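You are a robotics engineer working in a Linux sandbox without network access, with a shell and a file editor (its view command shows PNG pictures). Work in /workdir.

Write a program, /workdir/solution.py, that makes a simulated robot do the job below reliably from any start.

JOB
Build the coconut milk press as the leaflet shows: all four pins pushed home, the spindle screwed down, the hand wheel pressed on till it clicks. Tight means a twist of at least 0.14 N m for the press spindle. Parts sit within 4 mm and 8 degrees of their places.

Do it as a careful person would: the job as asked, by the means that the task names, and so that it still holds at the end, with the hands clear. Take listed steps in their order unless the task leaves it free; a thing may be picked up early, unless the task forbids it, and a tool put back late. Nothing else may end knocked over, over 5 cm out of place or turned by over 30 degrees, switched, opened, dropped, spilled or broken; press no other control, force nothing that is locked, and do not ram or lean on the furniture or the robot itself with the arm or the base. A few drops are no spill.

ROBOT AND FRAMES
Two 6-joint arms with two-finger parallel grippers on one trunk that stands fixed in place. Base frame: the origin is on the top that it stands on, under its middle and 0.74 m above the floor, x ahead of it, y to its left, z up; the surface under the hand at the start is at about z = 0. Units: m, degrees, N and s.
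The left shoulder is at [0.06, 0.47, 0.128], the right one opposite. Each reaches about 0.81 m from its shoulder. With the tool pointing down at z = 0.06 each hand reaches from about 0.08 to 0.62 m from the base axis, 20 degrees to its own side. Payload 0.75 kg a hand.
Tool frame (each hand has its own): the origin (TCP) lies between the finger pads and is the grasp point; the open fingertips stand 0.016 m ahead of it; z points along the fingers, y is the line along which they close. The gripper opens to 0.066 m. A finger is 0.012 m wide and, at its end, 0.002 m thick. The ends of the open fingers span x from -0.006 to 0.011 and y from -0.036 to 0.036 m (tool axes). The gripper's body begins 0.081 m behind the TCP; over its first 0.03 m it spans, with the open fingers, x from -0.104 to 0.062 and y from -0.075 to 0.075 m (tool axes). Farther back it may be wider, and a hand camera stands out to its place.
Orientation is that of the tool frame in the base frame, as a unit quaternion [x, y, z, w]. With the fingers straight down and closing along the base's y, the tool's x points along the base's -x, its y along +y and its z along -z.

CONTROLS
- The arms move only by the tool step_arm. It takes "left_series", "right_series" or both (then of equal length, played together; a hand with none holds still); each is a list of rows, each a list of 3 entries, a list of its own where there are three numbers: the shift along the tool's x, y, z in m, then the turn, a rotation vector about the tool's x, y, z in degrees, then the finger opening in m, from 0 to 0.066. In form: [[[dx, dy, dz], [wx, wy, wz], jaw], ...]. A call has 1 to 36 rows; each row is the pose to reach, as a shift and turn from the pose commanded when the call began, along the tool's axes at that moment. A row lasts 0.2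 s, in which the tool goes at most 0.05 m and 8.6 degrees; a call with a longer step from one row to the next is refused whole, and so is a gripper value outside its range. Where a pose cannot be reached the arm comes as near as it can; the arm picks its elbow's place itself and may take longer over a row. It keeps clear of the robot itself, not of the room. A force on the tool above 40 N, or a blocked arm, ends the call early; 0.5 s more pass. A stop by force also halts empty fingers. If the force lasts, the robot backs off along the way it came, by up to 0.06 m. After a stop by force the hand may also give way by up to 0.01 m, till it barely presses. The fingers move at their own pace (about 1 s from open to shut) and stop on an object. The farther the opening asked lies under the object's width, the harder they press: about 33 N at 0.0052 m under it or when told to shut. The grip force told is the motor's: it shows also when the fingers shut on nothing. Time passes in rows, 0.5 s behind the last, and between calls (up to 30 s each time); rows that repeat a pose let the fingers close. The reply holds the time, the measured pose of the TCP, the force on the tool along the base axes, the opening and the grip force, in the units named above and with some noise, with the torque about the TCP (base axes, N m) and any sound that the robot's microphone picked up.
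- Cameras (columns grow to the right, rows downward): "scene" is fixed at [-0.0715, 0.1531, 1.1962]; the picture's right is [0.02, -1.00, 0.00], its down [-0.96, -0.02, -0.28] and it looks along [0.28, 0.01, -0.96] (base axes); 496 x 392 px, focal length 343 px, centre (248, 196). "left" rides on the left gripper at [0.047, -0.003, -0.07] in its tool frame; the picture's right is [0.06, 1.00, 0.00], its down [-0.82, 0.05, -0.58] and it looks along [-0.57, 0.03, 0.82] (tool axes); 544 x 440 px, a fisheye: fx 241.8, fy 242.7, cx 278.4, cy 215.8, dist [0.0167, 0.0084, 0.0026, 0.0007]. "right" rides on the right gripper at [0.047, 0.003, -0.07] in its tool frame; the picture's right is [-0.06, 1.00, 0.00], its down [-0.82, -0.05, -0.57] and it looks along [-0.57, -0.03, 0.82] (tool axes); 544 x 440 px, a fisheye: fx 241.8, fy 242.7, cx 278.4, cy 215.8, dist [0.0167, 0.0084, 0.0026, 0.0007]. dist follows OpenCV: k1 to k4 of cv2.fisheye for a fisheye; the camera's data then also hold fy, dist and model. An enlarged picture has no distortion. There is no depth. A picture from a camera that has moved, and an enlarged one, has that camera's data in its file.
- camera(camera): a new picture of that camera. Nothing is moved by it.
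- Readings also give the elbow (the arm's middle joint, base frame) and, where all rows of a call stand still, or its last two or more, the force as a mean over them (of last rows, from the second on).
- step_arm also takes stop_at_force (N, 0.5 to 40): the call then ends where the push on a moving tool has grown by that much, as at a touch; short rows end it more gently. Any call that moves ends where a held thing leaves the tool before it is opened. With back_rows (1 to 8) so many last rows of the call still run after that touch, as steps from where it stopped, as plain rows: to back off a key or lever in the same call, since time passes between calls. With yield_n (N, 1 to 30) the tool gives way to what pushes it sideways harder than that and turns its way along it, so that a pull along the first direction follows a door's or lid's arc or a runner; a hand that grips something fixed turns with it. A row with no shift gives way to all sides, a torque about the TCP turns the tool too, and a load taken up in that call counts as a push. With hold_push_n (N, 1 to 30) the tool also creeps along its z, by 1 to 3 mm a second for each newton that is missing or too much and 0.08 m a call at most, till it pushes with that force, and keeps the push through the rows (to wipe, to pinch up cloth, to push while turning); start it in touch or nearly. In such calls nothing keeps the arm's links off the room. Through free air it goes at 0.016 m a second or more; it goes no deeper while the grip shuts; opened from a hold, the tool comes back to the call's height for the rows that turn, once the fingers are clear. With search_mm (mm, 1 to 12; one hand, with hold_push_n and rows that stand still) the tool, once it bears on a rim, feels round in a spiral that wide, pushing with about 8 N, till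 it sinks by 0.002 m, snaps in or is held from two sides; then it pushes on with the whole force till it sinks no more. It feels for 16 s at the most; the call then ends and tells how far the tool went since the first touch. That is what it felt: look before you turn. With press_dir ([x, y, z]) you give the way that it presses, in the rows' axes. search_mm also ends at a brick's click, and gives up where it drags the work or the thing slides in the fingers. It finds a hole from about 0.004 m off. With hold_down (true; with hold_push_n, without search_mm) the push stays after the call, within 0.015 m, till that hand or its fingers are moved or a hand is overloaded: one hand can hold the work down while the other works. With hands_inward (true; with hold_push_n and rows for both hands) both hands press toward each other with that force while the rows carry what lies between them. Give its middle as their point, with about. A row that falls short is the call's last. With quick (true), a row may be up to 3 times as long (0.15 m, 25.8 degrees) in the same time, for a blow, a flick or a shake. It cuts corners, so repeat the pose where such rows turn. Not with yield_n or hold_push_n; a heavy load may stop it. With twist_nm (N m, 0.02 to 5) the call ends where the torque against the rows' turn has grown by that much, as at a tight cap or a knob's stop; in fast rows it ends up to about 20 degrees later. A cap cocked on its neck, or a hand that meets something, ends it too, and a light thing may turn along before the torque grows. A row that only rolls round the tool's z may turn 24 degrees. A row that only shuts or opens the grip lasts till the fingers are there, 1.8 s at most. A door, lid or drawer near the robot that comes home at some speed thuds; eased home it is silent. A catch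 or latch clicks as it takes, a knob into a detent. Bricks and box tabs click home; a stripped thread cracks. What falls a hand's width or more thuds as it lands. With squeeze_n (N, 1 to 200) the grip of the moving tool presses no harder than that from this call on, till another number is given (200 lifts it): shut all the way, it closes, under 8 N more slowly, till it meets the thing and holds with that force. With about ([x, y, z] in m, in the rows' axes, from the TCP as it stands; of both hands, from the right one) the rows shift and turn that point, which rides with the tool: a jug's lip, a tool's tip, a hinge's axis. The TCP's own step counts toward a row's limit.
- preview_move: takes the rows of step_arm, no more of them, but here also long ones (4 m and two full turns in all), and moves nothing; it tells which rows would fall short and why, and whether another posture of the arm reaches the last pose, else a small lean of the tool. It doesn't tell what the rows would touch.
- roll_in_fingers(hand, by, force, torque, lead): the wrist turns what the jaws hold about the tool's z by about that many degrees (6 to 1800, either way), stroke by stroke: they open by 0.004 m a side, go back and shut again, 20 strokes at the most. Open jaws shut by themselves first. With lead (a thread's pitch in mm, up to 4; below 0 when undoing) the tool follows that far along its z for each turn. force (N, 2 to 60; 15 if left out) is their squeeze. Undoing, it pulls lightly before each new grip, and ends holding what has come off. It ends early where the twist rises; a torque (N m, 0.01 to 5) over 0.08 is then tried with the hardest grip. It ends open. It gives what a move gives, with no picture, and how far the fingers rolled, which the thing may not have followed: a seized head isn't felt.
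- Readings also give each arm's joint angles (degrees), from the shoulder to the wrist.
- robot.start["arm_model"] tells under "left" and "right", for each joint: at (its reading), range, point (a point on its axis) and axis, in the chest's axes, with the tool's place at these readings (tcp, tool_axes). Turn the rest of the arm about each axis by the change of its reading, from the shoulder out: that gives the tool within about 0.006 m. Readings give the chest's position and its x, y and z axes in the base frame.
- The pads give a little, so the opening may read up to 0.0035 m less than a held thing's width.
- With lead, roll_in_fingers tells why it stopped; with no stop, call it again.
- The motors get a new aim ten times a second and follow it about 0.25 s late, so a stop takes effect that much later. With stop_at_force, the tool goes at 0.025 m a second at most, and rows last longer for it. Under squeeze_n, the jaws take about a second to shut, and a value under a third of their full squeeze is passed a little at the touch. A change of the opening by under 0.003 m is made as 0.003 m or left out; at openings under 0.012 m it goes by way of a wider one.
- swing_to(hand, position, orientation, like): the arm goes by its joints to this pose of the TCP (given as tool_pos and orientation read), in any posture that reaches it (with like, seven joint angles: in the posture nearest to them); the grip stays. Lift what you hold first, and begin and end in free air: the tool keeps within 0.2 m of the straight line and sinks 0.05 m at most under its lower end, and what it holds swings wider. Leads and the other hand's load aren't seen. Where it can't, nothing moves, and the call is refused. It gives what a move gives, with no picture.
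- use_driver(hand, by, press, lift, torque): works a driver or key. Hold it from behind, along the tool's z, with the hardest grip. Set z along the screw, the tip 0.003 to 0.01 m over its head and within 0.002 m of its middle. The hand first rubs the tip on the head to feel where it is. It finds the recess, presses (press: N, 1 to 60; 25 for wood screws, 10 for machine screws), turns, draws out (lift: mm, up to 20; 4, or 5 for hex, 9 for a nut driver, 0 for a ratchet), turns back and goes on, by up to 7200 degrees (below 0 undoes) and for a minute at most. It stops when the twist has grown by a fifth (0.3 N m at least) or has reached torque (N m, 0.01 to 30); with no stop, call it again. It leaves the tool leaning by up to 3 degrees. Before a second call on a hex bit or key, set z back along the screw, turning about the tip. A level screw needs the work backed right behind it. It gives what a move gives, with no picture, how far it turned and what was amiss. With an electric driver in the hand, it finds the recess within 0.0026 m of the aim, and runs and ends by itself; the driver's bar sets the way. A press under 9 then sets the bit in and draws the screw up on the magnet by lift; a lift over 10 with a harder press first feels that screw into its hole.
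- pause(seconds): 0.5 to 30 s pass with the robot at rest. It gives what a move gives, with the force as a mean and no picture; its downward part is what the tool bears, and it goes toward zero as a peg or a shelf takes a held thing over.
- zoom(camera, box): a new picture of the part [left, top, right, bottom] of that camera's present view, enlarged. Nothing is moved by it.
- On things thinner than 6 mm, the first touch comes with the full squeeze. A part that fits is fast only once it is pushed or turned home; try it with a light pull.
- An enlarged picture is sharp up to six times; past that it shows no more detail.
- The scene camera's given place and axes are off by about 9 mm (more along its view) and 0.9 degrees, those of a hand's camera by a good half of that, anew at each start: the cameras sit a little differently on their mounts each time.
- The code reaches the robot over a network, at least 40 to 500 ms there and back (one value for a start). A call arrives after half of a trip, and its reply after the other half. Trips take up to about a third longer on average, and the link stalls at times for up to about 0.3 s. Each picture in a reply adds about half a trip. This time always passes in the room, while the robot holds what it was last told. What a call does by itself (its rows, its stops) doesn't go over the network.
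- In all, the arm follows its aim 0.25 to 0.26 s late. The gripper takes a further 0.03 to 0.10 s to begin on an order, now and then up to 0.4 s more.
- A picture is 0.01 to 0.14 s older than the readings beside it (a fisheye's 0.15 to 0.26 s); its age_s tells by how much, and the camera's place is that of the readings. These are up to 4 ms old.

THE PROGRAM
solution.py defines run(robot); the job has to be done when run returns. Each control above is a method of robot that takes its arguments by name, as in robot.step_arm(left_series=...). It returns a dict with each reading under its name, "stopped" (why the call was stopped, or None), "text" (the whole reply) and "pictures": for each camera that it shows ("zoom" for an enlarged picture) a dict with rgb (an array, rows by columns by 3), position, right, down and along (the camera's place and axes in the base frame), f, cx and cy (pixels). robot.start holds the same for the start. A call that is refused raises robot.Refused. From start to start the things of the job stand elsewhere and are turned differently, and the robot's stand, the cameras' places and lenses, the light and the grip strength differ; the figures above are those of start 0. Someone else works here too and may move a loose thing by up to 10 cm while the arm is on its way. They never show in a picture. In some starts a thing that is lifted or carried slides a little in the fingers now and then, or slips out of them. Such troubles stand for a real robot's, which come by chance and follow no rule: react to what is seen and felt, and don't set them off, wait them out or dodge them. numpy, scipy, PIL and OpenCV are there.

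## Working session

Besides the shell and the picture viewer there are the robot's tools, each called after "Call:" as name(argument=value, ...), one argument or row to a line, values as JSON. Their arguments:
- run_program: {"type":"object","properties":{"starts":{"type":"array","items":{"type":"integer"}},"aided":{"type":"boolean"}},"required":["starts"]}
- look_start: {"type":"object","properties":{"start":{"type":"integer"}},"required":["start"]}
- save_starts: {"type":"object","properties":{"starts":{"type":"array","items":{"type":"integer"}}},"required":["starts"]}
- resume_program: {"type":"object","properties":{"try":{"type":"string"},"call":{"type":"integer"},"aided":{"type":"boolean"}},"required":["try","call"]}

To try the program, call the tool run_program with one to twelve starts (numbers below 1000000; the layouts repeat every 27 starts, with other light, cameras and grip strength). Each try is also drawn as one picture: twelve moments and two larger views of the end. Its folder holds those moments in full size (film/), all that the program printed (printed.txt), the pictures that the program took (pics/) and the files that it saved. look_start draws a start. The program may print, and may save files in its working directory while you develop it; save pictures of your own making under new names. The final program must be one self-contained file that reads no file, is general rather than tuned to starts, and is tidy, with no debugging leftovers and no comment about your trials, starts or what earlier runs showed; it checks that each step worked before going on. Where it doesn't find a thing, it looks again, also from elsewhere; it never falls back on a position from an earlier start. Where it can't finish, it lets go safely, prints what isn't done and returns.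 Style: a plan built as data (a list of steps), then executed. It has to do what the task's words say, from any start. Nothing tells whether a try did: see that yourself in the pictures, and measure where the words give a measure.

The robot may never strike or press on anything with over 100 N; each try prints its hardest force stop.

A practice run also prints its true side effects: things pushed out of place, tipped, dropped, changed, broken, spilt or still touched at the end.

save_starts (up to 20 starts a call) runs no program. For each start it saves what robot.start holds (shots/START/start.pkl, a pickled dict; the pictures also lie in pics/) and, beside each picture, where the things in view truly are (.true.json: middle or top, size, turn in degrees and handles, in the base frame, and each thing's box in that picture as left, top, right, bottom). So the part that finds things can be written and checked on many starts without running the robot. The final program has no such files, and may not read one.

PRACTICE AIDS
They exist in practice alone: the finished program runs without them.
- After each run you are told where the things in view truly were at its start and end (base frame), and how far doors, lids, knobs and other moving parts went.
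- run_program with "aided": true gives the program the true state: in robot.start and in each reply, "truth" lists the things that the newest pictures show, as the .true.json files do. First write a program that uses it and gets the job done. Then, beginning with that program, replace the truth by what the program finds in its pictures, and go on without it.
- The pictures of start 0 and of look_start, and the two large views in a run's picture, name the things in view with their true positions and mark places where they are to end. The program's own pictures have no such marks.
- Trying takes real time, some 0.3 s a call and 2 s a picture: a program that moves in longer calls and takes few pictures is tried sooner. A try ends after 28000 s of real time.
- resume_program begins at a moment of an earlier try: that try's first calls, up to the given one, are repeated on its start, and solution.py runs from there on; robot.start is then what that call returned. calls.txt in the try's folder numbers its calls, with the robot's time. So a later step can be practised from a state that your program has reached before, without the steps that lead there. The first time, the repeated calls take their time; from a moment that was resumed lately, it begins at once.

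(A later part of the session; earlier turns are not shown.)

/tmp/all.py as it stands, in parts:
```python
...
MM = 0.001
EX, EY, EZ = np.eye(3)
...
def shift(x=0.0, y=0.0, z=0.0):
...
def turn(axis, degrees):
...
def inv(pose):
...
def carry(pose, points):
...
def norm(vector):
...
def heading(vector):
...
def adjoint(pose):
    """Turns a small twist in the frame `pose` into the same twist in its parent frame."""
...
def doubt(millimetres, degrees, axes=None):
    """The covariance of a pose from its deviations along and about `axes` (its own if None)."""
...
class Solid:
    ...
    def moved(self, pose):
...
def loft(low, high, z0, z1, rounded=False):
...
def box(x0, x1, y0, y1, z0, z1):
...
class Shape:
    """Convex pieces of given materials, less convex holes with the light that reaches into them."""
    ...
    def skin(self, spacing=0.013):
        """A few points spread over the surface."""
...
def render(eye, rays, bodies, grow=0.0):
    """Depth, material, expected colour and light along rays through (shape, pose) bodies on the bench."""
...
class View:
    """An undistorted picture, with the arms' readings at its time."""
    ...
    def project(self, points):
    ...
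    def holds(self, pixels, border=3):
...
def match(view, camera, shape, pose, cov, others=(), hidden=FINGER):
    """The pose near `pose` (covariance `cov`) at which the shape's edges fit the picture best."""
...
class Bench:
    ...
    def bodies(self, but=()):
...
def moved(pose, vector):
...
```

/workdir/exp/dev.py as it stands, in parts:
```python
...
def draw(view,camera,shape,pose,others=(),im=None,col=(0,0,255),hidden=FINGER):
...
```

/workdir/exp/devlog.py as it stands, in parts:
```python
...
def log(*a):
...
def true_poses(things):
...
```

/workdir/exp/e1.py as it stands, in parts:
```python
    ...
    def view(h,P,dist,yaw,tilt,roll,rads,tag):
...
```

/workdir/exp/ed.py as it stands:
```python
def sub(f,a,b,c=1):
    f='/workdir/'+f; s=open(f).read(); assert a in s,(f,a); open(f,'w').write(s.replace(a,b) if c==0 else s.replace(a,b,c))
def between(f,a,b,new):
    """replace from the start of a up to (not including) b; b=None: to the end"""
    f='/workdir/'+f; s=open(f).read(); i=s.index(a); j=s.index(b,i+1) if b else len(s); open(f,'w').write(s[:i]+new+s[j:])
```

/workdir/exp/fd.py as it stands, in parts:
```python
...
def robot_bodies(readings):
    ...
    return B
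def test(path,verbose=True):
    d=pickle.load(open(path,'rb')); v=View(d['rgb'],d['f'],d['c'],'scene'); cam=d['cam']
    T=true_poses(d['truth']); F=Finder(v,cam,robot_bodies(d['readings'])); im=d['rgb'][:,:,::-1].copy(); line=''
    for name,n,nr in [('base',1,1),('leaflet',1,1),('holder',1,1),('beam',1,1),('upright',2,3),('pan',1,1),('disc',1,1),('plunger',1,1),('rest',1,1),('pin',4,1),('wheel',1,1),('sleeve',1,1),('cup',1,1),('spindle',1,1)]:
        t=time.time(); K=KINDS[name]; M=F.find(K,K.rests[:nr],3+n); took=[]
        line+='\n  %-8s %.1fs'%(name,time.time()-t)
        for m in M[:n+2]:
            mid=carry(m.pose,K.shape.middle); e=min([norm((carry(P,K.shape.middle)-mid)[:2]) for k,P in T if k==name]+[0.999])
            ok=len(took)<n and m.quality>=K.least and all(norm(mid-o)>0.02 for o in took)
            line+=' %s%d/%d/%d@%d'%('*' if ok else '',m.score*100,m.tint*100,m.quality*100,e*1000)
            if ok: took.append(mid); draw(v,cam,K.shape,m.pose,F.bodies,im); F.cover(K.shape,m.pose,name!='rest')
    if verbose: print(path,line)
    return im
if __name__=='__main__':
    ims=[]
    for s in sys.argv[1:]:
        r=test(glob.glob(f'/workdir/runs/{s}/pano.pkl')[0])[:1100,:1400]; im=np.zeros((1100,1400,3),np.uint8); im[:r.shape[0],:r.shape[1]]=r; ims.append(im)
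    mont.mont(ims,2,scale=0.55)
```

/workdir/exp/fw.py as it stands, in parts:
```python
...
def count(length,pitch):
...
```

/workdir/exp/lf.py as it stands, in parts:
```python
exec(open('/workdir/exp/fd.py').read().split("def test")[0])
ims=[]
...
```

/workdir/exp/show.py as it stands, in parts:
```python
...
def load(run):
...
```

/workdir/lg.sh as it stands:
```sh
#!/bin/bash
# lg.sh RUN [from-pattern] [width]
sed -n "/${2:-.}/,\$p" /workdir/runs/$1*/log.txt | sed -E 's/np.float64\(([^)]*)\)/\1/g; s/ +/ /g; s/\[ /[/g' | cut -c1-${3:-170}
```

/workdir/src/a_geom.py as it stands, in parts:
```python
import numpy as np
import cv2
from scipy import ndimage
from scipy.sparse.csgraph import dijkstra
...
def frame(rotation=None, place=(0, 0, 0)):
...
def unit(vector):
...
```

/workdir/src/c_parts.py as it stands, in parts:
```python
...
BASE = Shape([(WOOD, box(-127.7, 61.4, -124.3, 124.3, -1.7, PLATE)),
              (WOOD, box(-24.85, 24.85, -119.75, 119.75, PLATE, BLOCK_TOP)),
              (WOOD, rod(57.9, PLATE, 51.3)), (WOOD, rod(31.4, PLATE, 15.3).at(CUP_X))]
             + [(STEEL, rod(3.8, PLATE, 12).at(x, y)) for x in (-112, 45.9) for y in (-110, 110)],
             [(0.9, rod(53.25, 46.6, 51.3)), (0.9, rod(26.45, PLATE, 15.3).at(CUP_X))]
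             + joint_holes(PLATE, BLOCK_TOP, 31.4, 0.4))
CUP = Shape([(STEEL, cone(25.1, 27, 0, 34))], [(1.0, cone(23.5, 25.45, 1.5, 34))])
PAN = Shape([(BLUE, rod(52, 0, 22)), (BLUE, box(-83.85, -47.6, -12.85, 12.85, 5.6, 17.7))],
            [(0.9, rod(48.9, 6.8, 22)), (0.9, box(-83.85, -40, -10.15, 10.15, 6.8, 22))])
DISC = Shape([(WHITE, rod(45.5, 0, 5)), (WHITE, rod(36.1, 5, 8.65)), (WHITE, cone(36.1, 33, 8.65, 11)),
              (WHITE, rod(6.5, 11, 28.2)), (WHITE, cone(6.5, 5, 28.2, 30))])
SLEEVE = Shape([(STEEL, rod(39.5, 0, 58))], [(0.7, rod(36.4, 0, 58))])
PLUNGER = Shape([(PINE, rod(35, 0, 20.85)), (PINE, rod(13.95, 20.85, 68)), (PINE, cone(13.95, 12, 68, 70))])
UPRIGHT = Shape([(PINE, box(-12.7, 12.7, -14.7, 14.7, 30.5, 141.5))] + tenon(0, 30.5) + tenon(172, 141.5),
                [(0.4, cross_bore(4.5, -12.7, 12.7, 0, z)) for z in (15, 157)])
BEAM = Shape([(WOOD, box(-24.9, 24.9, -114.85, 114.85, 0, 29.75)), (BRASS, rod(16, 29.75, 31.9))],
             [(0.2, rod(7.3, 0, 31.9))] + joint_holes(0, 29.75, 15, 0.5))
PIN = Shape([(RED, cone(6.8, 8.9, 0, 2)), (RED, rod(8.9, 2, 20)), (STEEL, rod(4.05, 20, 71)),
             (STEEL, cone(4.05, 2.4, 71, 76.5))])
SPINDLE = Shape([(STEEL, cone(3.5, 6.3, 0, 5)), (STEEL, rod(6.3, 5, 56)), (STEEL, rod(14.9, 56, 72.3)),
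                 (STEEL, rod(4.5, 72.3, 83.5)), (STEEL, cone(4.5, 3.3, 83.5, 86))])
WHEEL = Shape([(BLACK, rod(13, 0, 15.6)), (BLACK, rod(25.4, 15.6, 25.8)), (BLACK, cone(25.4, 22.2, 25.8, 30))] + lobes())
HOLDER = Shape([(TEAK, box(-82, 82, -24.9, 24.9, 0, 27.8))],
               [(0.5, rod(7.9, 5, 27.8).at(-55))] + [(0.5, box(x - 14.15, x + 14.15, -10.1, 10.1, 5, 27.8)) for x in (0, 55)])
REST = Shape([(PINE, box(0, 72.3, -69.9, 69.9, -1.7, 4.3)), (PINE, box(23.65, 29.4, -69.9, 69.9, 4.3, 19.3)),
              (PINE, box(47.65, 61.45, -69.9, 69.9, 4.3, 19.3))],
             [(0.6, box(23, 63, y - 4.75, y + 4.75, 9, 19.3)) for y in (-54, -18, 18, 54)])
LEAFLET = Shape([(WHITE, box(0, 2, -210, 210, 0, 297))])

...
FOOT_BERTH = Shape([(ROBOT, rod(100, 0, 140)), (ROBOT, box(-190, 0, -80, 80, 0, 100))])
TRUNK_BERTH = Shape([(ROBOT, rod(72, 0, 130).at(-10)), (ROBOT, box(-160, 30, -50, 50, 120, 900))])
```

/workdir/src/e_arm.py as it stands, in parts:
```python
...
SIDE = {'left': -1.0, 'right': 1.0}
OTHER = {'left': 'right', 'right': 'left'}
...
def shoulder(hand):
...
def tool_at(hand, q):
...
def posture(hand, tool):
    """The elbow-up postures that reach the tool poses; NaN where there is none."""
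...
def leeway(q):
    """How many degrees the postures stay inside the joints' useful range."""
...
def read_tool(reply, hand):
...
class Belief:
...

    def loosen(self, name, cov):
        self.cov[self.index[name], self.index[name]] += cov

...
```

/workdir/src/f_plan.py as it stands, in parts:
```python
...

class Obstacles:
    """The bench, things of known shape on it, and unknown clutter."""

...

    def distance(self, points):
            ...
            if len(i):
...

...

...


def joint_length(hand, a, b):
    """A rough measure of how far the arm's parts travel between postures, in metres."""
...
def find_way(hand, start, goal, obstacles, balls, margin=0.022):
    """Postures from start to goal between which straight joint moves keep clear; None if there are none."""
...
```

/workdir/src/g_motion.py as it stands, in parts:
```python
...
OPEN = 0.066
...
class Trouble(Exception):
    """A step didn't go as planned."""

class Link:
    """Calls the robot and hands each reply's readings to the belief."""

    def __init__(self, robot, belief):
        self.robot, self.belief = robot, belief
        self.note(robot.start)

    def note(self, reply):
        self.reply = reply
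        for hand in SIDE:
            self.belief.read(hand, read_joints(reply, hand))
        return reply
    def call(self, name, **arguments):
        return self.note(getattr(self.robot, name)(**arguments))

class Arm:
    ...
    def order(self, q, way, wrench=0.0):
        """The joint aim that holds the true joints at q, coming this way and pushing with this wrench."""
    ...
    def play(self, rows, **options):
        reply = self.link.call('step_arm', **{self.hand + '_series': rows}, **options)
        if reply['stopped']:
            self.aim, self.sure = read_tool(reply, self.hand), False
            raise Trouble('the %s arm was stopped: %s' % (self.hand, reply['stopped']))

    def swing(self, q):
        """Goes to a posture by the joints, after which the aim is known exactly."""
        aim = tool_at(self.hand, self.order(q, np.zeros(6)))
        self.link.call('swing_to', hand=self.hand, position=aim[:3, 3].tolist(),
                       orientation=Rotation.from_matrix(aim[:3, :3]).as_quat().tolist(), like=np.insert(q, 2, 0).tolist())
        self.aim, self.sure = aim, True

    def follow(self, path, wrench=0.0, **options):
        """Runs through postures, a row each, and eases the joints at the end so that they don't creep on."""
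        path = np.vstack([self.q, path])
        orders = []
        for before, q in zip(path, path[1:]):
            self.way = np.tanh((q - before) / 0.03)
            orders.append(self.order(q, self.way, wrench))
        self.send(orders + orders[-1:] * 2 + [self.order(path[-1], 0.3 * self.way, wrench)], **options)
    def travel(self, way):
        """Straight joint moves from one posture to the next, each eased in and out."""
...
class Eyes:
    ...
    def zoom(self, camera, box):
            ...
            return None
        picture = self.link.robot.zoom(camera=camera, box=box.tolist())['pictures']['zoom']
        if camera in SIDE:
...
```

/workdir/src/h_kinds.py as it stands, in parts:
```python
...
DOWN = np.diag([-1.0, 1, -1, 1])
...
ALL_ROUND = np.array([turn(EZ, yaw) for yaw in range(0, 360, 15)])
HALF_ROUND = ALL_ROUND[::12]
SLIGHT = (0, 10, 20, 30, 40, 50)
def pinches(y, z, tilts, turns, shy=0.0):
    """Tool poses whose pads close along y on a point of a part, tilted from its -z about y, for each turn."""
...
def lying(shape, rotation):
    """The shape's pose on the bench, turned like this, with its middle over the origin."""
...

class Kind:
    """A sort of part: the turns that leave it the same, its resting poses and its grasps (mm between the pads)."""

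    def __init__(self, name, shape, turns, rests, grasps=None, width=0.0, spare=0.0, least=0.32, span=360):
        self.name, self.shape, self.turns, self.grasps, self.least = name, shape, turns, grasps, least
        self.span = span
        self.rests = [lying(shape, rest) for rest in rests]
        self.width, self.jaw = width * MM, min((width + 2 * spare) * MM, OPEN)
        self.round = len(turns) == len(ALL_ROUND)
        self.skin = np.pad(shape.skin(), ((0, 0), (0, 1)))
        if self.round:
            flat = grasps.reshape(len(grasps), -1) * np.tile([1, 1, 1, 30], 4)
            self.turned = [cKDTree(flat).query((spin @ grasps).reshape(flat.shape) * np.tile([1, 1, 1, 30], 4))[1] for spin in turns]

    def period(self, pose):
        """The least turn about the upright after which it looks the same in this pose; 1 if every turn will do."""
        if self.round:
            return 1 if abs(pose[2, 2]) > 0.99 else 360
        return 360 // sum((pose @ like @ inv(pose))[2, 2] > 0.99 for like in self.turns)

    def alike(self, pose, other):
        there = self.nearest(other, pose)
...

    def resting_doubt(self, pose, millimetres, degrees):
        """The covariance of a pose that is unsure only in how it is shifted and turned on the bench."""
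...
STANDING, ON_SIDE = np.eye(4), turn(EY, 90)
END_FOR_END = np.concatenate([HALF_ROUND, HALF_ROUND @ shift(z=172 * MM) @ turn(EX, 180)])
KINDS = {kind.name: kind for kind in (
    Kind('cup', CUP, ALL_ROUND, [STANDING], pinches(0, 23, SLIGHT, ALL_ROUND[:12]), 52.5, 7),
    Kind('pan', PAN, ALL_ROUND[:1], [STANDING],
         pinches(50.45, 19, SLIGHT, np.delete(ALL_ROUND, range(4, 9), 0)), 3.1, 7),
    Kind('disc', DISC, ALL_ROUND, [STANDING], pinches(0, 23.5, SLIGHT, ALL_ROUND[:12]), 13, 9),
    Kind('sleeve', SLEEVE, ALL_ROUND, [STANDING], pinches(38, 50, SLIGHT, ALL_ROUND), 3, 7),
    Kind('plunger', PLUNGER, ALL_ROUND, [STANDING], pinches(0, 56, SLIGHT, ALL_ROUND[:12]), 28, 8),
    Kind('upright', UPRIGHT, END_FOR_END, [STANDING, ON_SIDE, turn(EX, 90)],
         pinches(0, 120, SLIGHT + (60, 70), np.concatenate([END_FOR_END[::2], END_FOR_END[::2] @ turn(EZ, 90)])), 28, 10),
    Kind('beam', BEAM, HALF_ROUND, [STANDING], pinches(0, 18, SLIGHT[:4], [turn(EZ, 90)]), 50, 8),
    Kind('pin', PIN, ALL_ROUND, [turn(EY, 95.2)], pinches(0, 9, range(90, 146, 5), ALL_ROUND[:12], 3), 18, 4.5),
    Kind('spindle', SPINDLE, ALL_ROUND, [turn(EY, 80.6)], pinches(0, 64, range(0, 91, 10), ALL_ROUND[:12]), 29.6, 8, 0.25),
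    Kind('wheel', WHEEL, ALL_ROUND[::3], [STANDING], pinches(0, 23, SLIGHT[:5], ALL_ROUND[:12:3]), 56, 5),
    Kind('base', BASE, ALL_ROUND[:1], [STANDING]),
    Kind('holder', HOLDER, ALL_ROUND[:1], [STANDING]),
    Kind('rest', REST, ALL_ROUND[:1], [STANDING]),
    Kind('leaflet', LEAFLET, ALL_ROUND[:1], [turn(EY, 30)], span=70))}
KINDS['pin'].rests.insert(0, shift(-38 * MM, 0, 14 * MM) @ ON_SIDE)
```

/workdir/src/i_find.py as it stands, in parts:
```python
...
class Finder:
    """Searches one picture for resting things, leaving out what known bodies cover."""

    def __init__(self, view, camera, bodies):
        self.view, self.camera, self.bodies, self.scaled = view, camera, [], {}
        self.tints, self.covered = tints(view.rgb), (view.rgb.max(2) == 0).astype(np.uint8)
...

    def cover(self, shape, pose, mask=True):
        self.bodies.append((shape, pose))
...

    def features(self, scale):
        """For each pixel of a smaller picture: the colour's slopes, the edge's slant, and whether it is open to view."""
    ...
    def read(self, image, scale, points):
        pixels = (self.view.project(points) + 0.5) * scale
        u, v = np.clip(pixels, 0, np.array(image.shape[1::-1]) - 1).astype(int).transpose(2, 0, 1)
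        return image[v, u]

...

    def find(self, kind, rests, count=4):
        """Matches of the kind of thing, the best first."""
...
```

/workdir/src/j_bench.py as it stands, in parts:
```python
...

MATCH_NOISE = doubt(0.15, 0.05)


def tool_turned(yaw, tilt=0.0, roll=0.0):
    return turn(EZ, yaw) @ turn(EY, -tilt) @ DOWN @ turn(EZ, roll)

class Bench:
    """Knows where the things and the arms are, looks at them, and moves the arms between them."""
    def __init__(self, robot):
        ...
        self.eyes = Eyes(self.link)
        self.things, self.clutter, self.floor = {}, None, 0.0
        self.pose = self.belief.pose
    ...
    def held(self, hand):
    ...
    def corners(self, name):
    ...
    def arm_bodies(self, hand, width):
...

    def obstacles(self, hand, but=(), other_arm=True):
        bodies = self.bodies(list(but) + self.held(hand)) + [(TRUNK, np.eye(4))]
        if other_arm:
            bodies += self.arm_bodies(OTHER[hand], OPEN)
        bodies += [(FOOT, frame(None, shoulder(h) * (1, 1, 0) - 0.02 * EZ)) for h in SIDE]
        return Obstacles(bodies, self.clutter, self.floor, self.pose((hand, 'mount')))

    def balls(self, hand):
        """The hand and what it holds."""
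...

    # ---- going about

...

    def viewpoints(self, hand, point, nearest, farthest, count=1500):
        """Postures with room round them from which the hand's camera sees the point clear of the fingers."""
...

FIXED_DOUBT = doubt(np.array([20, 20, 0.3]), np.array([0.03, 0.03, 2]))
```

```bash
cd /workdir; python3 - <<'E'
exec(open('/workdir/exp/ed.py').read())
sub('src/c_parts.py',"LEAFLET = Shape([(WHITE, box(0, 2, -210, 210, 0, 297))])","""TENT = np.array([(0, 0), (167, 100), (0, 300)], float)
LEAFLET = Shape([(WHITE, loft(TENT, TENT, -212, 212).moved(turn(EX, 90)))])""")
sub('src/h_kinds.py',"[turn(EY, 30)], span=70)","[turn(EY, 31)], span=70)")
between('src/i_find.py','    def find(self, kind, rests',None,'''    def apart(self, shape, pose):
        """How much of what lies just round a thing's outline is bare bench or known."""
        mask = self.silhouette(shape, pose, np.zeros_like(self.covered))
        away = cv2.distanceTransform(1 - mask, cv2.DIST_L2, 3) * norm(pose[:3, 3] - self.camera[:3, 3]) / self.view.focal
        ring = (away > 0.003) & (away < 0.008)
        return float((self.bare | (self.covered > 0))[ring].mean()) if ring.any() else 0.0

    def find(self, kind, rests, count=4):
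        """Matches of the kind of thing, each with a merit."""
        matches = []
        for rest in rests:
            guesses, detail = self.guesses(kind, rest, count)
            for score, tint, pose in guesses:
                if score > 0.55 * guesses[0][0]:
                    link = adjoint(inv(pose) @ self.camera)
                    prior = kind.resting_doubt(pose, 1.5 * detail / MM, np.degrees(2.5 * detail / kind.shape.radius))
                    found = match(self.view, self.camera, kind.shape, pose, prior + link @ self.cov @ link.T + doubt(0.7, 0.3), self.bodies)
                    found.score, found.tint, found.apart = score, tint, self.apart(kind.shape, found.pose)  # dev
                    matches.append((found.quality * tint * self.apart(kind.shape, found.pose) + score / 3, found))
        return matches
''')
sub('src/i_find.py','''    def __init__(self, view, camera, bodies):
        self.view, self.camera, self.bodies, self.scaled = view, camera, [], {}''','''    def __init__(self, view, camera, cov, bodies):
        self.view, self.camera, self.cov, self.bodies, self.scaled = view, camera, cov, [], {}''')
between('src/i_find.py','    def cover(self','    def features','''    def silhouette(self, shape, pose, mask):
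        for piece in shape.pieces:
            local = carry(inv(self.camera) @ pose, np.vstack([piece.low, piece.high]))
            if local[:, 2].max() > 0.02:
                cv2.fillConvexPoly(mask, cv2.convexHull(np.clip(self.view.project(local), -3e4, 3e4).astype(np.int32)), 1)
        return mask

    def cover(self, shape, pose):
        self.bodies.append((shape, pose))
        self.silhouette(shape, pose, self.covered)

''')
between('exp/fd.py','def test','if __name__','''def test(path,verbose=True):
    d=pickle.load(open(path,'rb')); v=View(d['rgb'],d['f'],d['c'],'scene'); cam=d['cam']
    T=true_poses(d['truth']); F=Finder(v,cam,doubt(np.array([9,9,18]),1.0),robot_bodies(d['readings'])); im=d['rgb'][:,:,::-1].copy(); line=''
    for name,n,nr in [('base',1,1),('leaflet',1,1),('holder',1,1),('beam',1,1),('rest',1,1),('upright',2,3),('pan',1,1),('disc',1,1),('plunger',1,1),('wheel',1,1),('sleeve',1,1),('cup',1,1),('spindle',1,1)]:
        t=time.time(); K=KINDS[name]; M=sorted(F.find(K,K.rests[:nr],3+n),key=lambda m:-m[0]); took=[]
        line+='\\n  %-8s %.0fs'%(name,time.time()-t); shown=[]
        for mer,m in M:
            mid=carry(m.pose,K.shape.middle); e=min([norm((carry(P,K.shape.middle)-mid)[:2]) for k,P in T if k==name]+[0.999])
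            if any(norm(mid-o)<0.03 for o in shown) or len(shown)>n: continue
            shown.append(mid); ok=len(took)<n and m.quality>=K.least
            line+=' %s%d(s%d t%d q%d a%d)@%d'%('*' if ok else '',mer*100,m.score*100,m.tint*100,m.quality*100,m.apart*100,e*1000)
            if ok and name=='base':
                flat=shift(0.395,m.pose[1,3])@turn(EZ,heading(m.pose[:3,0])); cam=flat@inv(m.pose)@cam; m.pose=flat
                F=Finder(v,cam,doubt(3,0.25),robot_bodies(d['readings']))
            if ok: took.append(mid); draw(v,cam,K.shape,m.pose,F.bodies,im); F.cover(K.shape,m.pose)
    if verbose: print(path,line)
    return im
''')
E
(python3 exp/fd.py 027_start10 027_start18 027_start7 > /tmp/f2.txt 2>&1 &  python3 exp/fd.py 027_start0 027_start4 027_start15 2>&1; wait; cat /tmp/f2.txt) | cut -c1-150
```

```text
/workdir/runs/027_start0/pano.pkl 
  base     3s *99(s58 t100 q82 a97)@999
  leaflet  1s *63(s70 t92 q79 a54)@999
  holder   4s *117(s73 t100 q92 a100)@999 59(s44 t100 q51 a86)@999
  beam     2s *114(s68 t100 q92 a100)@3 56(s48 t100 q43 a90)@783
  rest     3s *73(s44 t87 q68 a97)@999 21(s26 t77 q28 a56)@999
  upright  6s *101(s62 t100 q81 a100)@2 *98(s58 t100 q79 a100)@4 32(s35 t98 q41 a50)@872
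  pan      4s *110(s78 t100 q87 a95)@3 80(s66 t92 q72 a87)@29
  disc     0s *102(s78 t100 q76 a100)@4
  plunger  0s *111(s90 t100 q81 a100)@0
  wheel    0s *89(s68 t88 q74 a100)@3
  sleeve   0s *99(s75 t100 q74 a100)@6
  cup      0s *72(s81 t100 q45 a100)@6
  spindle  7s *49(s47 t100 q43 a78)@10 30(s30 t81 q31 a79)@440
/workdir/runs/027_start4/pano.pkl 
  base     3s *91(s71 t100 q72 a94)@999
  leaflet  1s *72(s68 t92 q82 a65)@999
  holder   3s *86(s75 t98 q88 a70)@999 41(s50 t97 q42 a59)@999
  beam     1s *76(s58 t100 q66 a85)@16
  rest     3s *50(s30 t79 q55 a91)@999 19(s20 t93 q15 a90)@999
  upright  6s *87(s57 t100 q68 a100)@12 *87(s47 t100 q72 a98)@15 37(s42 t92 q31 a79)@59
  pan      4s *110(s74 t100 q85 a99)@19
  disc     0s *105(s87 t100 q76 a100)@14
  plunger  0s *110(s91 t100 q80 a98)@22
  wheel    0s *68(s56 t76 q64 a100)@19
  sleeve   0s *74(s34 t88 q71 a100)@18 29(s24 t100 q25 a82)@846
  cup      0s *81(s66 t100 q59 a100)@12 31(s44 t100 q26 a61)@510
  spindle  7s *61(s48 t100 q46 a97)@21 55(s35 t100 q48 a91)@33
/workdir/runs/027_start15/pano.pkl 
  base     2s *92(s68 t100 q69 a100)@999
  leaflet  1s *73(s73 t92 q95 a54)@999
  holder   3s *116(s69 t100 q93 a100)@999 55(s43 t100 q45 a88)@999
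  beam     1s *105(s62 t100 q87 a96)@14 71(s48 t100 q55 a100)@999
  rest     3s *53(s34 t74 q57 a98)@999 25(s22 t100 q21 a82)@999
  upright  5s *83(s61 t100 q63 a100)@5 *80(s40 t98 q68 a100)@7 37(s37 t100 q31 a78)@52
  pan      4s *107(s76 t100 q82 a100)@12 81(s59 t100 q66 a92)@30
  disc     0s *118(s88 t100 q89 a100)@10
  plunger  0s *104(s84 t100 q76 a100)@8
  wheel    0s *87(s64 t83 q78 a100)@14
  sleeve   0s *102(s78 t100 q76 a100)@8
  cup      0s *78(s90 t100 q47 a100)@7
  spindle  8s *50(s42 t100 q36 a99)@14 38(s30 t81 q54 a64)@553
/workdir/runs/027_start10/pano.pkl 
  base     3s *96(s66 t100 q74 a100)@999
  leaflet  1s *68(s75 t81 q95 a54)@999
  holder   4s *116(s69 t100 q93 a100)@999 59(s49 t94 q52 a87)@999
  beam     2s *98(s62 t87 q88 a100)@1 68(s40 t100 q55 a100)@743
  rest     3s *56(s36 t73 q61 a98)@999 28(s26 t100 q26 a72)@999
  upright  5s *93(s57 t100 q79 a93)@3 *87(s50 t100 q70 a99)@1 34(s39 t100 q42 a50)@719
  pan      3s *46(s29 t57 q64 a100)@2 28(s21 t45 q50 a93)@33
  disc     0s *119(s80 t100 q92 a100)@3
  plunger  0s *105(s86 t99 q76 a100)@2
  wheel    1s *93(s68 t93 q77 a97)@3
  sleeve   0s *100(s78 t100 q74 a100)@3
  cup      0s *95(s89 t100 q65 a100)@2
  spindle  7s *60(s50 t100 q43 a100)@5 42(s35 t87 q53 a64)@172
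/workdir/runs/027_start18/pano.pkl 
  base     2s *82(s58 t100 q71 a88)@999
  leaflet  1s *89(s80 t100 q75 a83)@999
  holder   3s *114(s69 t100 q90 a100)@999 56(s44 t100 q49 a83)@999
  beam     1s *100(s73 t88 q87 a97)@7 54(s54 t100 q39 a92)@768
  rest     2s *69(s44 t90 q63 a95)@999 18(s25 t69 q25 a57)@999
  upright  4s *84(s52 t100 q67 a98)@9 39(s47 t97 q30 a78)@81 *28(s32 t92 q39 a49)@651
  pan      3s *104(s76 t100 q84 a94)@7 89(s70 t97 q75 a90)@39
  disc     0s *120(s93 t100 q88 a100)@8
  plunger  0s *104(s86 t100 q75 a100)@6
  wheel    0s *84(s55 t85 q77 a100)@6
  sleeve   0s *94(s71 t100 q70 a100)@9
  cup      0s *85(s89 t100 q55 a100)@9
  spindle  5s *50(s32 t100 q40 a97)@7 29(s26 t100 q22 a89)@60
/workdir/runs/027_start7/pano.pkl 
  base     3s *86(s46 t90 q80 a97)@999 18(s28 t89 q14 a67)@999
  leaflet  1s *73(s78 t94 q86 a57)@999
  holder   4s *99(s83 t100 q87 a81)@999 52(s48 t94 q46 a82)@999
  beam     2s *97(s64 t100 q79 a95)@17 45(s41 t87 q42 a85)@66
  rest     4s *46(s30 t92 q44 a87)@999 24(s23 t80 q28 a71)@999
  upright  7s *80(s68 t100 q73 a78)@17 *66(s56 t95 q73 a67)@17 40(s55 t100 q33 a67)@79
  pan      2s *73(s19 t88 q74 a100)@18
  disc     0s 25(s16 t77 q27 a91)@304 14(s18 t92 q17 a51)@931
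  plunger  0s *117(s93 t100 q86 a100)@14
  wheel    1s *71(s52 t88 q62 a98)@17 35(s33 t80 q30 a99)@444
  sleeve   0s 22(s23 t65 q22 a100)@237 19(s22 t80 q22 a69)@711
  cup      0s *74(s71 t100 q50 a100)@17 36(s42 t89 q36 a69)@466
  spindle  10s *68(s53 t100 q51 a98)@17 39(s44 t99 q42 a58)@632
```

```bash
cd /workdir; grep -h "gripped\|hops\|placed" runs/01[3-8]*/log.txt | cut -c1-150 | head -50; grep -h "out of reach" runs/*/texts.txt | head -3 | cut -c1-400; grep -h -i "stopped\|twist" runs/02[2-6]*/texts.txt | sort | uniq -c | cut -c1-300 | head; grep -c see# runs/01[3-8]*/log.txt; grep -h BAD runs/01[3-8]*/log.txt | cut -c1-120
```

```text
67 hops cup [('left', 'base', np.float64(inf)), ('right', 'base', np.float64(2.3))]
77 gripped 0.0515 32.8
99 placed cup [  0.    0.    0.   -0.   -0.  119.5] [ 0.5  0.6 -0.1  0.1 -0.1 -0.5]
99 hops pan [('left', 'base', np.float64(5.6)), ('right', 'base', np.float64(3.3))]
108 gripped 0.0029 33.0
126 placed pan [0. 0. 0. 0. 0. 0.] [ 1.4 -1.  -0.1  0.1  0.  -4.9]
126 hops disc [('left', 'base', np.float64(inf)), ('right', 'base', np.float64(inf)), ('right', None, np.float64(inf))]
69 hops cup [('left', 'base', np.float64(inf)), ('right', 'base', np.float64(2.3))]
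78 gripped 0.0517 32.7
110 placed cup [  0.   0.   0.  -0.  -0. 120.] [ 0.4  4.   3.6  8.3 -0.5 -0. ]
110 hops pan [('left', 'base', np.float64(5.6)), ('right', 'base', np.float64(3.2))]
119 gripped 0.0029 32.9
140 placed pan [0. 0. 0. 0. 0. 0.] [ 0.3 -1.5 -0.1  0.4 -0.1 -0.5]
140 hops disc [('left', 'base', np.float64(inf)), ('right', 'base', np.float64(2.9))]
150 gripped 0.0116 33.1
69 hops cup [('left', 'base', np.float64(inf)), ('right', 'base', np.float64(3.9))]
79 gripped 0.0515 32.9
97 placed cup [  0.   0.   0.  -0.   0. 165.] [ 0.   1.   0.3 -0.  -0.2  0. ]
97 hops pan [('left', 'base', np.float64(9.3)), ('right', 'base', np.float64(5.7)), ('left', None, np.float64(10.2)), ('right', None, np.float64(5.2))
107 gripped 0.0021 33.1
122 placed pan [0. 0. 0. 0. 0. 0.] [ 0.2 -0.4  1.3  0.5  0.3 -0.2]
122 hops pan [('left', 'base', np.float64(2.3)), ('right', 'base', np.float64(5.5))]
136 gripped 0.0022 32.7
156 placed pan [0. 0. 0. 0. 0. 0.] [-0.9  0.5  0.5  0.1  0.1 -0.1]
156 hops disc [('left', 'base', np.float64(inf)), ('right', 'base', np.float64(4.4)), ('right', None, np.float64(3.6))]
168 gripped 0.0118 33.1
184 placed disc [ 0.   0.   0.  -0.  -0.   0.4] [0.4 0.9 1.2 0.4 0.2 0.4]
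184 hops disc [('left', 'base', np.float64(1.3)), ('right', 'base', np.float64(4.3))]
196 gripped 0.0116 32.9
214 placed disc [ 0.   0.   0.   0.   0.  44.8] [-0.1  0.2  0.8 -0.   0.  -0.2]
214 hops sleeve [('left', 'disc', np.float64(2.8)), ('right', 'disc', np.float64(3.6))]
225 gripped 0.0032 33.4
243 placed sleeve [  0.    0.    0.   -0.    0.  -14.6] [ 1.1 -0.4 -0.2  0.1 -0.   0.4]
243 hops plunger [('left', 'sleeve', np.float64(2.1)), ('right', 'sleeve', np.float64(inf))]
252 gripped 0.0267 33.2
65 hops cup [('left', 'base', np.float64(inf)), ('right', 'base', np.float64(4.0))]
73 gripped 0.0512 33.6
111 placed cup [   0.     0.     0.     0.    -0.  -179.8] [-0.5  0.9  0.1 -0.  -0.1  0.2]
111 hops pan [('left', 'base', np.float64(9.6)), ('right', 'base', np.float64(5.7)), ('left', None, np.float64(11.8)), ('right', None, np.float64(6.7)
119 gripped 0.0022 32.8
140 placed pan [0. 0. 0. 0. 0. 0.] [-0.7 -1.2  0.5  0.3 -0.   0.3]
140 hops disc [('left', 'base', np.float64(inf)), ('right', 'base', np.float64(4.4))]
151 gripped 0.0118 33.5
174 placed disc [  0.    0.    0.    0.   -0.  -44.3] [ 0.1  0.3  0.6 -0.   0.   0.7]
174 hops sleeve [('left', 'disc', np.float64(2.8)), ('right', 'disc', np.float64(3.6))]
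188 gripped 0.0034 32.7
207 placed sleeve [ 0.   0.   0.   0.  -0.  75.1] [-0.9 -1.3 -0.   0.   0.   0.1]
207 hops plunger [('left', 'sleeve', np.float64(2.1)), ('right', 'sleeve', np.float64(inf))]
216 gripped 0.0266 33.1
239 placed plunger [  0.    0.    0.    0.   -0.  149.1] [-1.5  1.3 -0.1  0.1  0.1 -0.9]
left hand out of reach, approached as far as the arm can: row 1 (row 1: the arm would meet the robot's body; short by 0.003 m and 0.0 degrees)
left hand out of reach, approached as far as the arm can: row 1 (row 1: the arm would meet the robot's body; short by 0.003 m and 1.0 degrees)
left hand out of reach, approached as far as the arm can: row 1 (row 1: the arm would meet the robot's body; short by 0.006 m and 1.0 degrees)
      1 stopped in row 14 (left hand): the torque grew by the amount asked; the commanded pose is now the measured one
      1 stopped in row 3 (left hand): the force on the tool passed its limit at 40 N (the readings are from after the stop); the commanded pose is now the measured one
runs/013_start1/log.txt:60
runs/014_start1/log.txt:63
runs/015_start1/log.txt:55
runs/016_start1/log.txt:56
runs/017_start1/log.txt:110
runs/018_start1/log.txt:80
61    see#39 scene pin0 q0.25 w173 s1.0 [-0.  -1.2 -4.3  2.  -0.   0. ] BAD
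62    see#40 scene pin1 q0.27 w171 s0.9 [ 0.  -1.  -3.9  1.6 -0.  -0. ] BAD
63    see#41 scene pin2 q0.25 w171 s1.0 [ 0.  -0.8 -4.6  1.7  0.   0. ] BAD
64    see#42 scene pin3 q0.26 w170 s1.0 [ 0.1 -0.5 -4.2  2.2  0.  -0. ] BAD
65    see#43 scene spindle q0.15 w91 s0.8 [-0.3 -3.5 -1.9  1.  -0.  -0.2] BAD
66    see#44 scene wheel q0.49 w267 s2.1 [-2.4 -6.3 -0.5 -0.  -0.1  4.2] BAD
63    see#39 scene pin0 q0.25 w169 s0.9 [ 0.  -0.6 -3.8  2.  -0.   0. ] BAD
64    see#40 scene pin1 q0.28 w167 s0.8 [ 0.  -0.6 -3.6  1.7  0.   0. ] BAD
65    see#41 scene pin2 q0.26 w174 s0.9 [ 0.  -0.3 -4.1  1.8 -0.  -0. ] BAD
66    see#42 scene pin3 q0.29 w168 s1.0 [ 0.1 -0.1 -4.   2.3 -0.  -0. ] BAD
67    see#43 scene spindle q0.15 w90 s0.9 [-0.3 -3.9 -1.7  1.4 -0.  -0.2] BAD
152    see#62 right disc q0.38 w393 s0.8 [-0.1  0.1  0.9  0.1  0.1 -0.1] BAD
176    see#45 left spindle q0.09 w151 s0.6 [-0.1  3.3 -0.3  0.8 -0.  -0.1] BAD
178    see#46 left spindle q0.08 w163 s0.6 [ 0.3  1.2  1.  -1.7 -0.   0.3] BAD
181    see#47 left spindle q0.08 w161 s0.6 [-0.6 -1.1 -3.1  0.2 -0.  -0. ] BAD
184    see#48 left spindle q0.14 w171 s0.6 [ 0.4  2.4  2.2  0.9 -0.  -0.1] BAD
187    see#49 left spindle q0.09 w176 s1.0 [ 0.1 -4.9 -0.5  1.4  0.  -0.2] BAD
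140    see#19 left pan q0.74 w367 s8.0 [-0.2  0.6 -5.9  1.6  0.9  0.6] BAD
256    see#54 left plunger q0.37 w292 s0.2 [ 0.1 -0.1  0.  -0.1 -0.1  0.1] BAD
257    see#55 left plunger q0.37 w268 s0.2 [ 0.1 -0.  -0.  -0.1 -0.1  0.5] BAD
63    see#43 scene spindle q0.13 w102 s0.7 [-0.6 -2.4 -3.6  0.9 -0.  -0.1] BAD
296    see#109 left upright1 q0.22 w178 s0.2 [-0.3  0.1  0.   0.   0.1  0. ] BAD
558    see#77 left pin3 q0.30 w23 s0.8 [-0.4 -0.2 -0.  -0.  -0.1  0. ] BAD
```

```bash
cd /workdir; ./lg.sh 022 "stroke 13" 150 | head -40; ./lg.sh 026 "wheel" 150 | grep -v "see#" | head -40
```

```text
827 hover 8 [0. 0. 0.]
827 off [0.7 0.1 6.5] [2.7, -2.5, 3.1]
828 off [-1.2 0.4 -3.1] [-5.0, 5.8, -6.6]
829 off [0.5 -0.8 -2.7] [-5.0, 5.8, -6.6]
829 enter True
830 TRUE hand wheel [0.395, 0.085, 0.231] 41.0 3 [0.214, 0.247]
830 off [0.5 -0.8 -2.7] [-5.0, 5.8, -6.6]
830 lower True
834 TRUE cross beam [0.395, 0.084, 0.174] -90.0 0 [0.158, 0.19]
834 TRUE hand wheel [0.395, 0.084, 0.225] 40.0 0 [0.21, 0.24]
836 wheel [1.1 0.2 73.3 0.5 -0.3 133.9]
836 CHECKPOINT on call 836 clock 1660.2 cpu 2
836 pusher 1.0339795201970605 left [0.3 0. 1. ]
836 go left 2 [50. 21. 54. 0. 88. 8.]
841 press 0.0 [-0.7 0.2 2.1] [-1.9, 3.1, -3.5]
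842 press 5.0 [0.2 -0.3 1.9] [0.0, 2.4, 4.5]
843 SOUND ['heard: snap']
843 press 10.0 [-0.6 0.3 0.5] [-1.7, 1.0, 7.6]
844 press 15.0 [-0.6 0.2 0.5] [-0.5, 0.1, 9.8]
845 press 20.0 [-0.1 0.2 0.4] [-1.6, 2.8, 15.7]
846 press 25.0 [-0.2 0.1 0.4] [0.5, -0.1, 21.9]
```

```bash
cd /workdir; cp -r src /tmp/src_bak5; python3 - <<'E'
exec(open('/workdir/exp/ed.py').read())
# belief
sub('src/e_arm.py','''    def loosen(self, name, cov):''','''    def relabel(self, name, like):
        """Describes a frame by another that is fixed to it."""
        link, part = adjoint(inv(like)), self.index[name]
        self.value[name] = self.value[name] @ like
        self.cov[part] = link @ self.cov[part]
        self.cov[:, part] = self.cov[:, part] @ link.T

    def loosen(self, name, cov):''')
# clutter
sub('src/f_plan.py','''class Obstacles:''','''SQUARE, TALLEST = 0.01, 0.27
SQUARES = np.moveaxis(np.mgrid[-0.1:0.9:SQUARE, -0.9:1.0:SQUARE, 0:1], 0, -1)[:, :, 0]


class Clutter:
    """What stands on the bench without a known shape, as a height over each of its squares."""

    def __init__(self, heights):
        self.heights = heights  # dev
        free = np.arange(0.001, 0.6, SQUARE) > heights[..., None]
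        self.field = (ndimage.distance_transform_edt(free).astype(np.float32) - 0.7) * SQUARE

    def distance(self, points):
        return ndimage.map_coordinates(self.field, (points - SQUARES[0, 0]).T / SQUARE, order=1, mode='nearest')


class Obstacles:''')
# motion
sub('src/g_motion.py','''        self.robot, self.belief = robot, belief
        self.note(robot.start)
''','''        self.robot, self.belief, self.sounds = robot, belief, ''
        self.note(robot.start)

    def hear(self, reply):
        self.sounds += str(reply.get('heard') or '')
        return reply
''')
sub('src/g_motion.py',"return self.note(getattr(self.robot, name)(**arguments))","return self.note(self.hear(getattr(self.robot, name)(**arguments)))")
sub('src/g_motion.py',"picture = self.link.robot.zoom(camera=camera, box=box.tolist())['pictures']['zoom']","picture = self.link.hear(self.link.robot.zoom(camera=camera, box=box.tolist()))['pictures']['zoom']")
sub('src/g_motion.py','''class Link:''','''class Stopped(Trouble):
    """The robot ended a move early."""


class Link:''')
between('src/g_motion.py',"        if reply['stopped']:","    def follow",'''        if reply['stopped']:
            self.aim, self.sure = read_tool(reply, self.hand), False
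            raise Stopped('the %s arm was %s' % (self.hand, reply['stopped']))
        if 'out of reach' in reply['text']:
            self.aim, self.sure = tool_at(self.hand, self.order(self.q, self.way)), False
            raise Trouble('the %s arm fell short of its aim' % self.hand)

    def regain(self):
        """After a stop, swings on the spot, so that the aim is known exactly again."""
        if not self.sure:
            self.learnt[:] = 0
            aim = tool_at(self.hand, self.order(self.q, np.zeros(6)))
            with contextlib.suppress(self.link.robot.Refused):
                self.link.call('swing_to', hand=self.hand, position=aim[:3, 3].tolist(), like=np.insert(self.q, 2, 0).tolist(),
                               orientation=Rotation.from_matrix(aim[:3, :3]).as_quat().tolist())
                self.aim, self.sure = aim, True

''')
sub('src/a_geom.py','import numpy as np\nimport cv2\n','import contextlib\n\nimport cv2\nimport numpy as np\n')
# kinds
between('src/h_kinds.py','class Kind:','    def period','''class Kind:
    """A sort of thing: the turns that leave it the same, its resting poses and its grasps.

    `width` is the mm between the pads and `spare` what they open beyond it on each side. A match counts from
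    the quality `least` on, and from `sure` on where nothing is known of its place. It stands turned within `span`.
    """

    def __init__(self, name, shape, turns, rests, grasps=None, width=0.0, spare=0.0, count=1, least=0.32, sure=0.5, span=360):
        self.name, self.shape, self.turns, self.grasps = name, shape, turns, grasps
        self.least, self.sure, self.span = least, sure, span
        self.names = [name] if count == 1 else ['%s %d' % (name, k + 1) for k in range(count)]
        self.rests = [lying(shape, rest) for rest in rests]
        self.width, self.jaw = width * MM, min((width + 2 * spare) * MM, OPEN)
        self.round = len(turns) == len(ALL_ROUND)
        self.skin = np.pad(shape.skin(), ((0, 0), (0, 1)))
        if self.round:
            def flat(poses):
                return (poses * (1, 1, 1, 30)).reshape(len(poses), -1)
            self.turned = [cKDTree(flat(grasps)).query(flat(spin @ grasps))[1] for spin in turns]

''')
sub('src/h_kinds.py','''    def resting_doubt(self''','''    def laid(self, pose, rest):
        """The resting pose that is most like this pose."""
        r = pose[:3, :3] @ rest[:3, :3].T
        yaw = heading((r[0, 0] + r[1, 1], r[1, 0] - r[0, 1]))
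        return shift(*carry(pose, self.shape.middle)[:2]) @ turn(EZ, yaw) @ rest

    def resting_doubt(self''')
between('src/h_kinds.py','KINDS = {',None,'''KINDS = {kind.name: kind for kind in (
    Kind('base', BASE, ALL_ROUND[:1], [STANDING]),
    Kind('leaflet', LEAFLET, ALL_ROUND[:1], [turn(EY, 31)], span=70),
    Kind('holder', HOLDER, ALL_ROUND[:1], [STANDING], sure=0.62),
    Kind('beam', BEAM, HALF_ROUND, [STANDING], pinches(0, 18, SLIGHT[:4], [turn(EZ, 90)]), 50, 8, sure=0.6),
    Kind('rest', REST, ALL_ROUND[:1], [STANDING], sure=0.38),
    Kind('pin', PIN, ALL_ROUND, [turn(EY, 95.2)], pinches(0, 9, range(90, 146, 5), ALL_ROUND[:12], 3), 18, 4.5, count=4),
    Kind('upright', UPRIGHT, END_FOR_END, [STANDING, ON_SIDE, turn(EX, 90)],
         pinches(0, 120, SLIGHT + (60, 70), np.concatenate([END_FOR_END[::2], END_FOR_END[::2] @ turn(EZ, 90)])), 28, 10, count=2),
    Kind('pan', PAN, ALL_ROUND[:1], [STANDING], pinches(50.45, 19, SLIGHT, np.delete(ALL_ROUND, range(4, 9), 0)), 3.1, 7),
    Kind('disc', DISC, ALL_ROUND, [STANDING], pinches(0, 23.5, SLIGHT, ALL_ROUND[:12]), 13, 9),
    Kind('plunger', PLUNGER, ALL_ROUND, [STANDING], pinches(0, 56, SLIGHT, ALL_ROUND[:12]), 28, 8),
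    Kind('wheel', WHEEL, ALL_ROUND[::3], [STANDING], pinches(0, 23, SLIGHT[:5], ALL_ROUND[:12:3]), 56, 5, sure=0.45),
    Kind('sleeve', SLEEVE, ALL_ROUND, [STANDING], pinches(38, 50, SLIGHT, ALL_ROUND), 3, 7, sure=0.45),
    Kind('cup', CUP, ALL_ROUND, [STANDING], pinches(0, 23, SLIGHT, ALL_ROUND[:12]), 52.5, 7, sure=0.39),
    Kind('spindle', SPINDLE, ALL_ROUND, [turn(EY, 80.6)], pinches(0, 64, range(0, 91, 10), ALL_ROUND[:12]), 29.6, 8,
         least=0.25, sure=0.3))}
PIN_SLOTS = [shift(0, y * MM, 14 * MM) @ ON_SIDE for y in (-54, -18, 18, 54)]
''')
# finder
between('src/i_find.py','    def find(self, kind, rests',None,'''    def find(self, kind):
        """The resting poses in which such a thing may be seen here, each after its merit."""
        finds = []
        for rest in kind.rests:
            guesses, detail = self.guesses(kind, rest, 3 + len(kind.names))
            for score, tint, pose in guesses:
                if score > 0.55 * guesses[0][0]:
                    link = adjoint(inv(pose) @ self.camera)
                    prior = kind.resting_doubt(pose, 1.5 * detail / MM, np.degrees(2.5 * detail / kind.shape.radius))
                    prior += link @ self.cov @ link.T + doubt(0.7, 0.3)
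                    found = match(self.view, self.camera, kind.shape, pose, prior, self.bodies)
                    merit = found.quality * tint * self.apart(kind.shape, found.pose) + score / 3
                    log('      find', kind.name, 'm%.2f q%.2f s%.2f t%.2f' % (merit, found.quality, score, tint), found.pose[:3, 3] / MM) if merit > 0.33 else 0  # dev
                    if found.quality >= kind.sure and merit > 0.42:
                        finds.append((merit, kind.laid(found.pose, rest)))
        return finds

    def tint(self, points, material):
        return float(self.read(self.tints, 1, carry(inv(self.camera), points))[..., material].mean())

    def within(self, mask, points, margin):
        """Which points appear inside the mask by this many metres."""
        depth = cv2.distanceTransform(np.pad(mask[1:-1, 1:-1], 1).astype(np.uint8), cv2.DIST_L2, 3)
        local = carry(inv(self.camera), points)
        return self.read(depth, 1, local) * local[..., 2] > margin * self.view.focal

    def clutter(self):
        """The squares of the bench on which something unknown appears, and the most that can stand on each."""
        strange = self.within(~self.bare, SQUARES, 0.003) & self.within(self.covered == 0, SQUARES, 0.008)
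        levels = np.arange(0, TALLEST, SQUARE)
        bare = self.within(self.bare & (self.covered == 0), SQUARES[:, :, None] + np.outer(levels, EZ), 0.007)
        return strange, np.where(bare.any(2), levels[bare.argmax(2)], TALLEST)
''')
sub('src/i_find.py','''        u, v = np.clip(pixels, 0, np.array(image.shape[1::-1]) - 1).astype(int).transpose(2, 0, 1)
''','''        u, v = np.moveaxis(np.clip(pixels, 0, np.array(image.shape[1::-1]) - 1).astype(int), -1, 0)
''')
# bench
between('src/j_bench.py','def tool_turned','class Bench','''UNSURVEYED = np.where(SQUARES[..., 0] > 0.52, TALLEST, 0.19)


''')
sub('src/j_bench.py','MATCH_NOISE = doubt(0.15, 0.05)\n\n\n','MATCH_NOISE = doubt(0.15, 0.05)\nFIXED_DOUBT = doubt(np.array([20, 20, 0.3]), np.array([0.03, 0.03, 2]))\n')
sub('src/j_bench.py',"\n\nFIXED_DOUBT = doubt(np.array([20, 20, 0.3]), np.array([0.03, 0.03, 2]))\n","")  if open('/workdir/src/j_bench.py').read().count('FIXED_DOUBT = ')>1 else 0
sub('src/j_bench.py',"self.things, self.clutter, self.floor = {}, None, 0.0","self.things, self.clutter = {}, Clutter(UNSURVEYED)")
between('src/j_bench.py','    def obstacles','    def balls','''    def obstacles(self, hand, but=(), other_arm=True):
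        bodies = self.bodies(list(but) + self.held(hand)) + [(TRUNK_BERTH, np.eye(4))]
        if other_arm:
            bodies += self.arm_bodies(OTHER[hand], OPEN)
        bodies += [(FOOT_BERTH, frame(None, shoulder(h) * (1, 1, 0))) for h in SIDE]
        return Obstacles(bodies, self.clutter, mount=self.pose((hand, 'mount')))

''')
between('src/j_bench.py','    # ---- going about','    def viewpoints','''    def shown(self, name, eye, others):
        """Points on the thing, and which of them no other body hides from the eye."""
        points = carry(self.pose(name), self.things[name].skin[:, :3])
        return points, render(eye, unit(points - eye), others)[0] > np.linalg.norm(points - eye, axis=1) - 2 * MM

    def in_view(self, view, name):
        """How much of the thing a picture should show."""
        camera = self.eyes.pose(view.camera)
        points, free = self.shown(name, camera[:3, 3], self.bodies([name]) + self.robot_bodies(view))
        return (free & view.holds(view.project(carry(inv(camera), points)))).mean()

    # ---- going about

    def go(self, hand, goal):
        """Takes the arm to a posture by a way that keeps clear of everything."""
        arm = self.arms[hand]
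        arm.regain()
        if leeway(goal) < -5:
            raise Trouble('the %s arm cannot reach that far' % hand)
        for margin in (0.022, 0.012):
            way = find_way(hand, arm.q, goal, self.obstacles(hand), self.balls(hand), margin)
            if way is not None:
                log('go', hand, len(way), goal.round(), margin)  # dev
                return arm.travel(way)
        raise Trouble('the %s arm finds no clear way' % hand)

    def park(self, hand, yaw=90):
        """Holds the hand high beside the work, turned outward by `yaw`."""
        q = posture(hand, frame(None, shoulder(hand) * (1, 1, 0)) @ turn(EZ, -yaw * SIDE[hand]) @ shift(0.24, 0, 0.33) @ DOWN)
        if np.abs(self.arms[hand].q - q).max() > 6:
            self.go(hand, q)

    def visit(self, name):
        """Takes a hand to where its camera has a fresh, open view of the thing; tells which."""
        options = []
        for hand, arm in self.arms.items():
            postures, cost = self.viewpoints(hand, self.corners(name).mean(0), 0.17, 0.3)
            for i in np.argsort(cost)[:40]:
                eye = (tool_at(hand, postures[i]) @ self.belief.value[hand, 'camera'])[:3, 3]
                stale = np.exp(-norm(eye - self.eyes.pose(hand)[:3, 3]) / 0.08)
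                options.append((0.5 * cost[i] - 6 * self.shown(name, eye, self.bodies([name]))[1].mean() + 3 * stale
                                + 2 * joint_length(hand, arm.q, postures[i]), hand, postures[i]))
        if not options:
            raise Trouble('no hand can look at the %s' % name)
        _, hand, q = min(options, key=lambda option: option[0])
        self.park(OTHER[hand])
        self.go(hand, q)
        return hand

''')
sub('src/j_bench.py',"""        for hand in SIDE:
            tips""","""        for hand in SIDE:
            tips""")
E
tail -5 src/j_bench.py; grep -n "FIXED_DOUBT" src/j_bench.py; head -12 src/j_bench.py
```

```text
        for view, name in views:
            for hand in SIDE:
                self.belief.read(hand, view.readings[hand])
            self.observe(view, name)
        self.link.note(self.link.reply)
6:FIXED_DOUBT = doubt(np.array([20, 20, 0.3]), np.array([0.03, 0.03, 2]))
183:        self.belief.put('base', shift(*base[:2, 3]) @ turn(EZ, heading(base[:3, 0])), FIXED_DOUBT)


# ---------------------------------------------------------------- the bench and what is on it

MATCH_NOISE = doubt(0.15, 0.05)
FIXED_DOUBT = doubt(np.array([20, 20, 0.3]), np.array([0.03, 0.03, 2]))
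UNSURVEYED = np.where(SQUARES[..., 0] > 0.52, TALLEST, 0.19)


class Bench:
    """Knows where the things and the arms are, looks at them, and moves the arms between them."""
```

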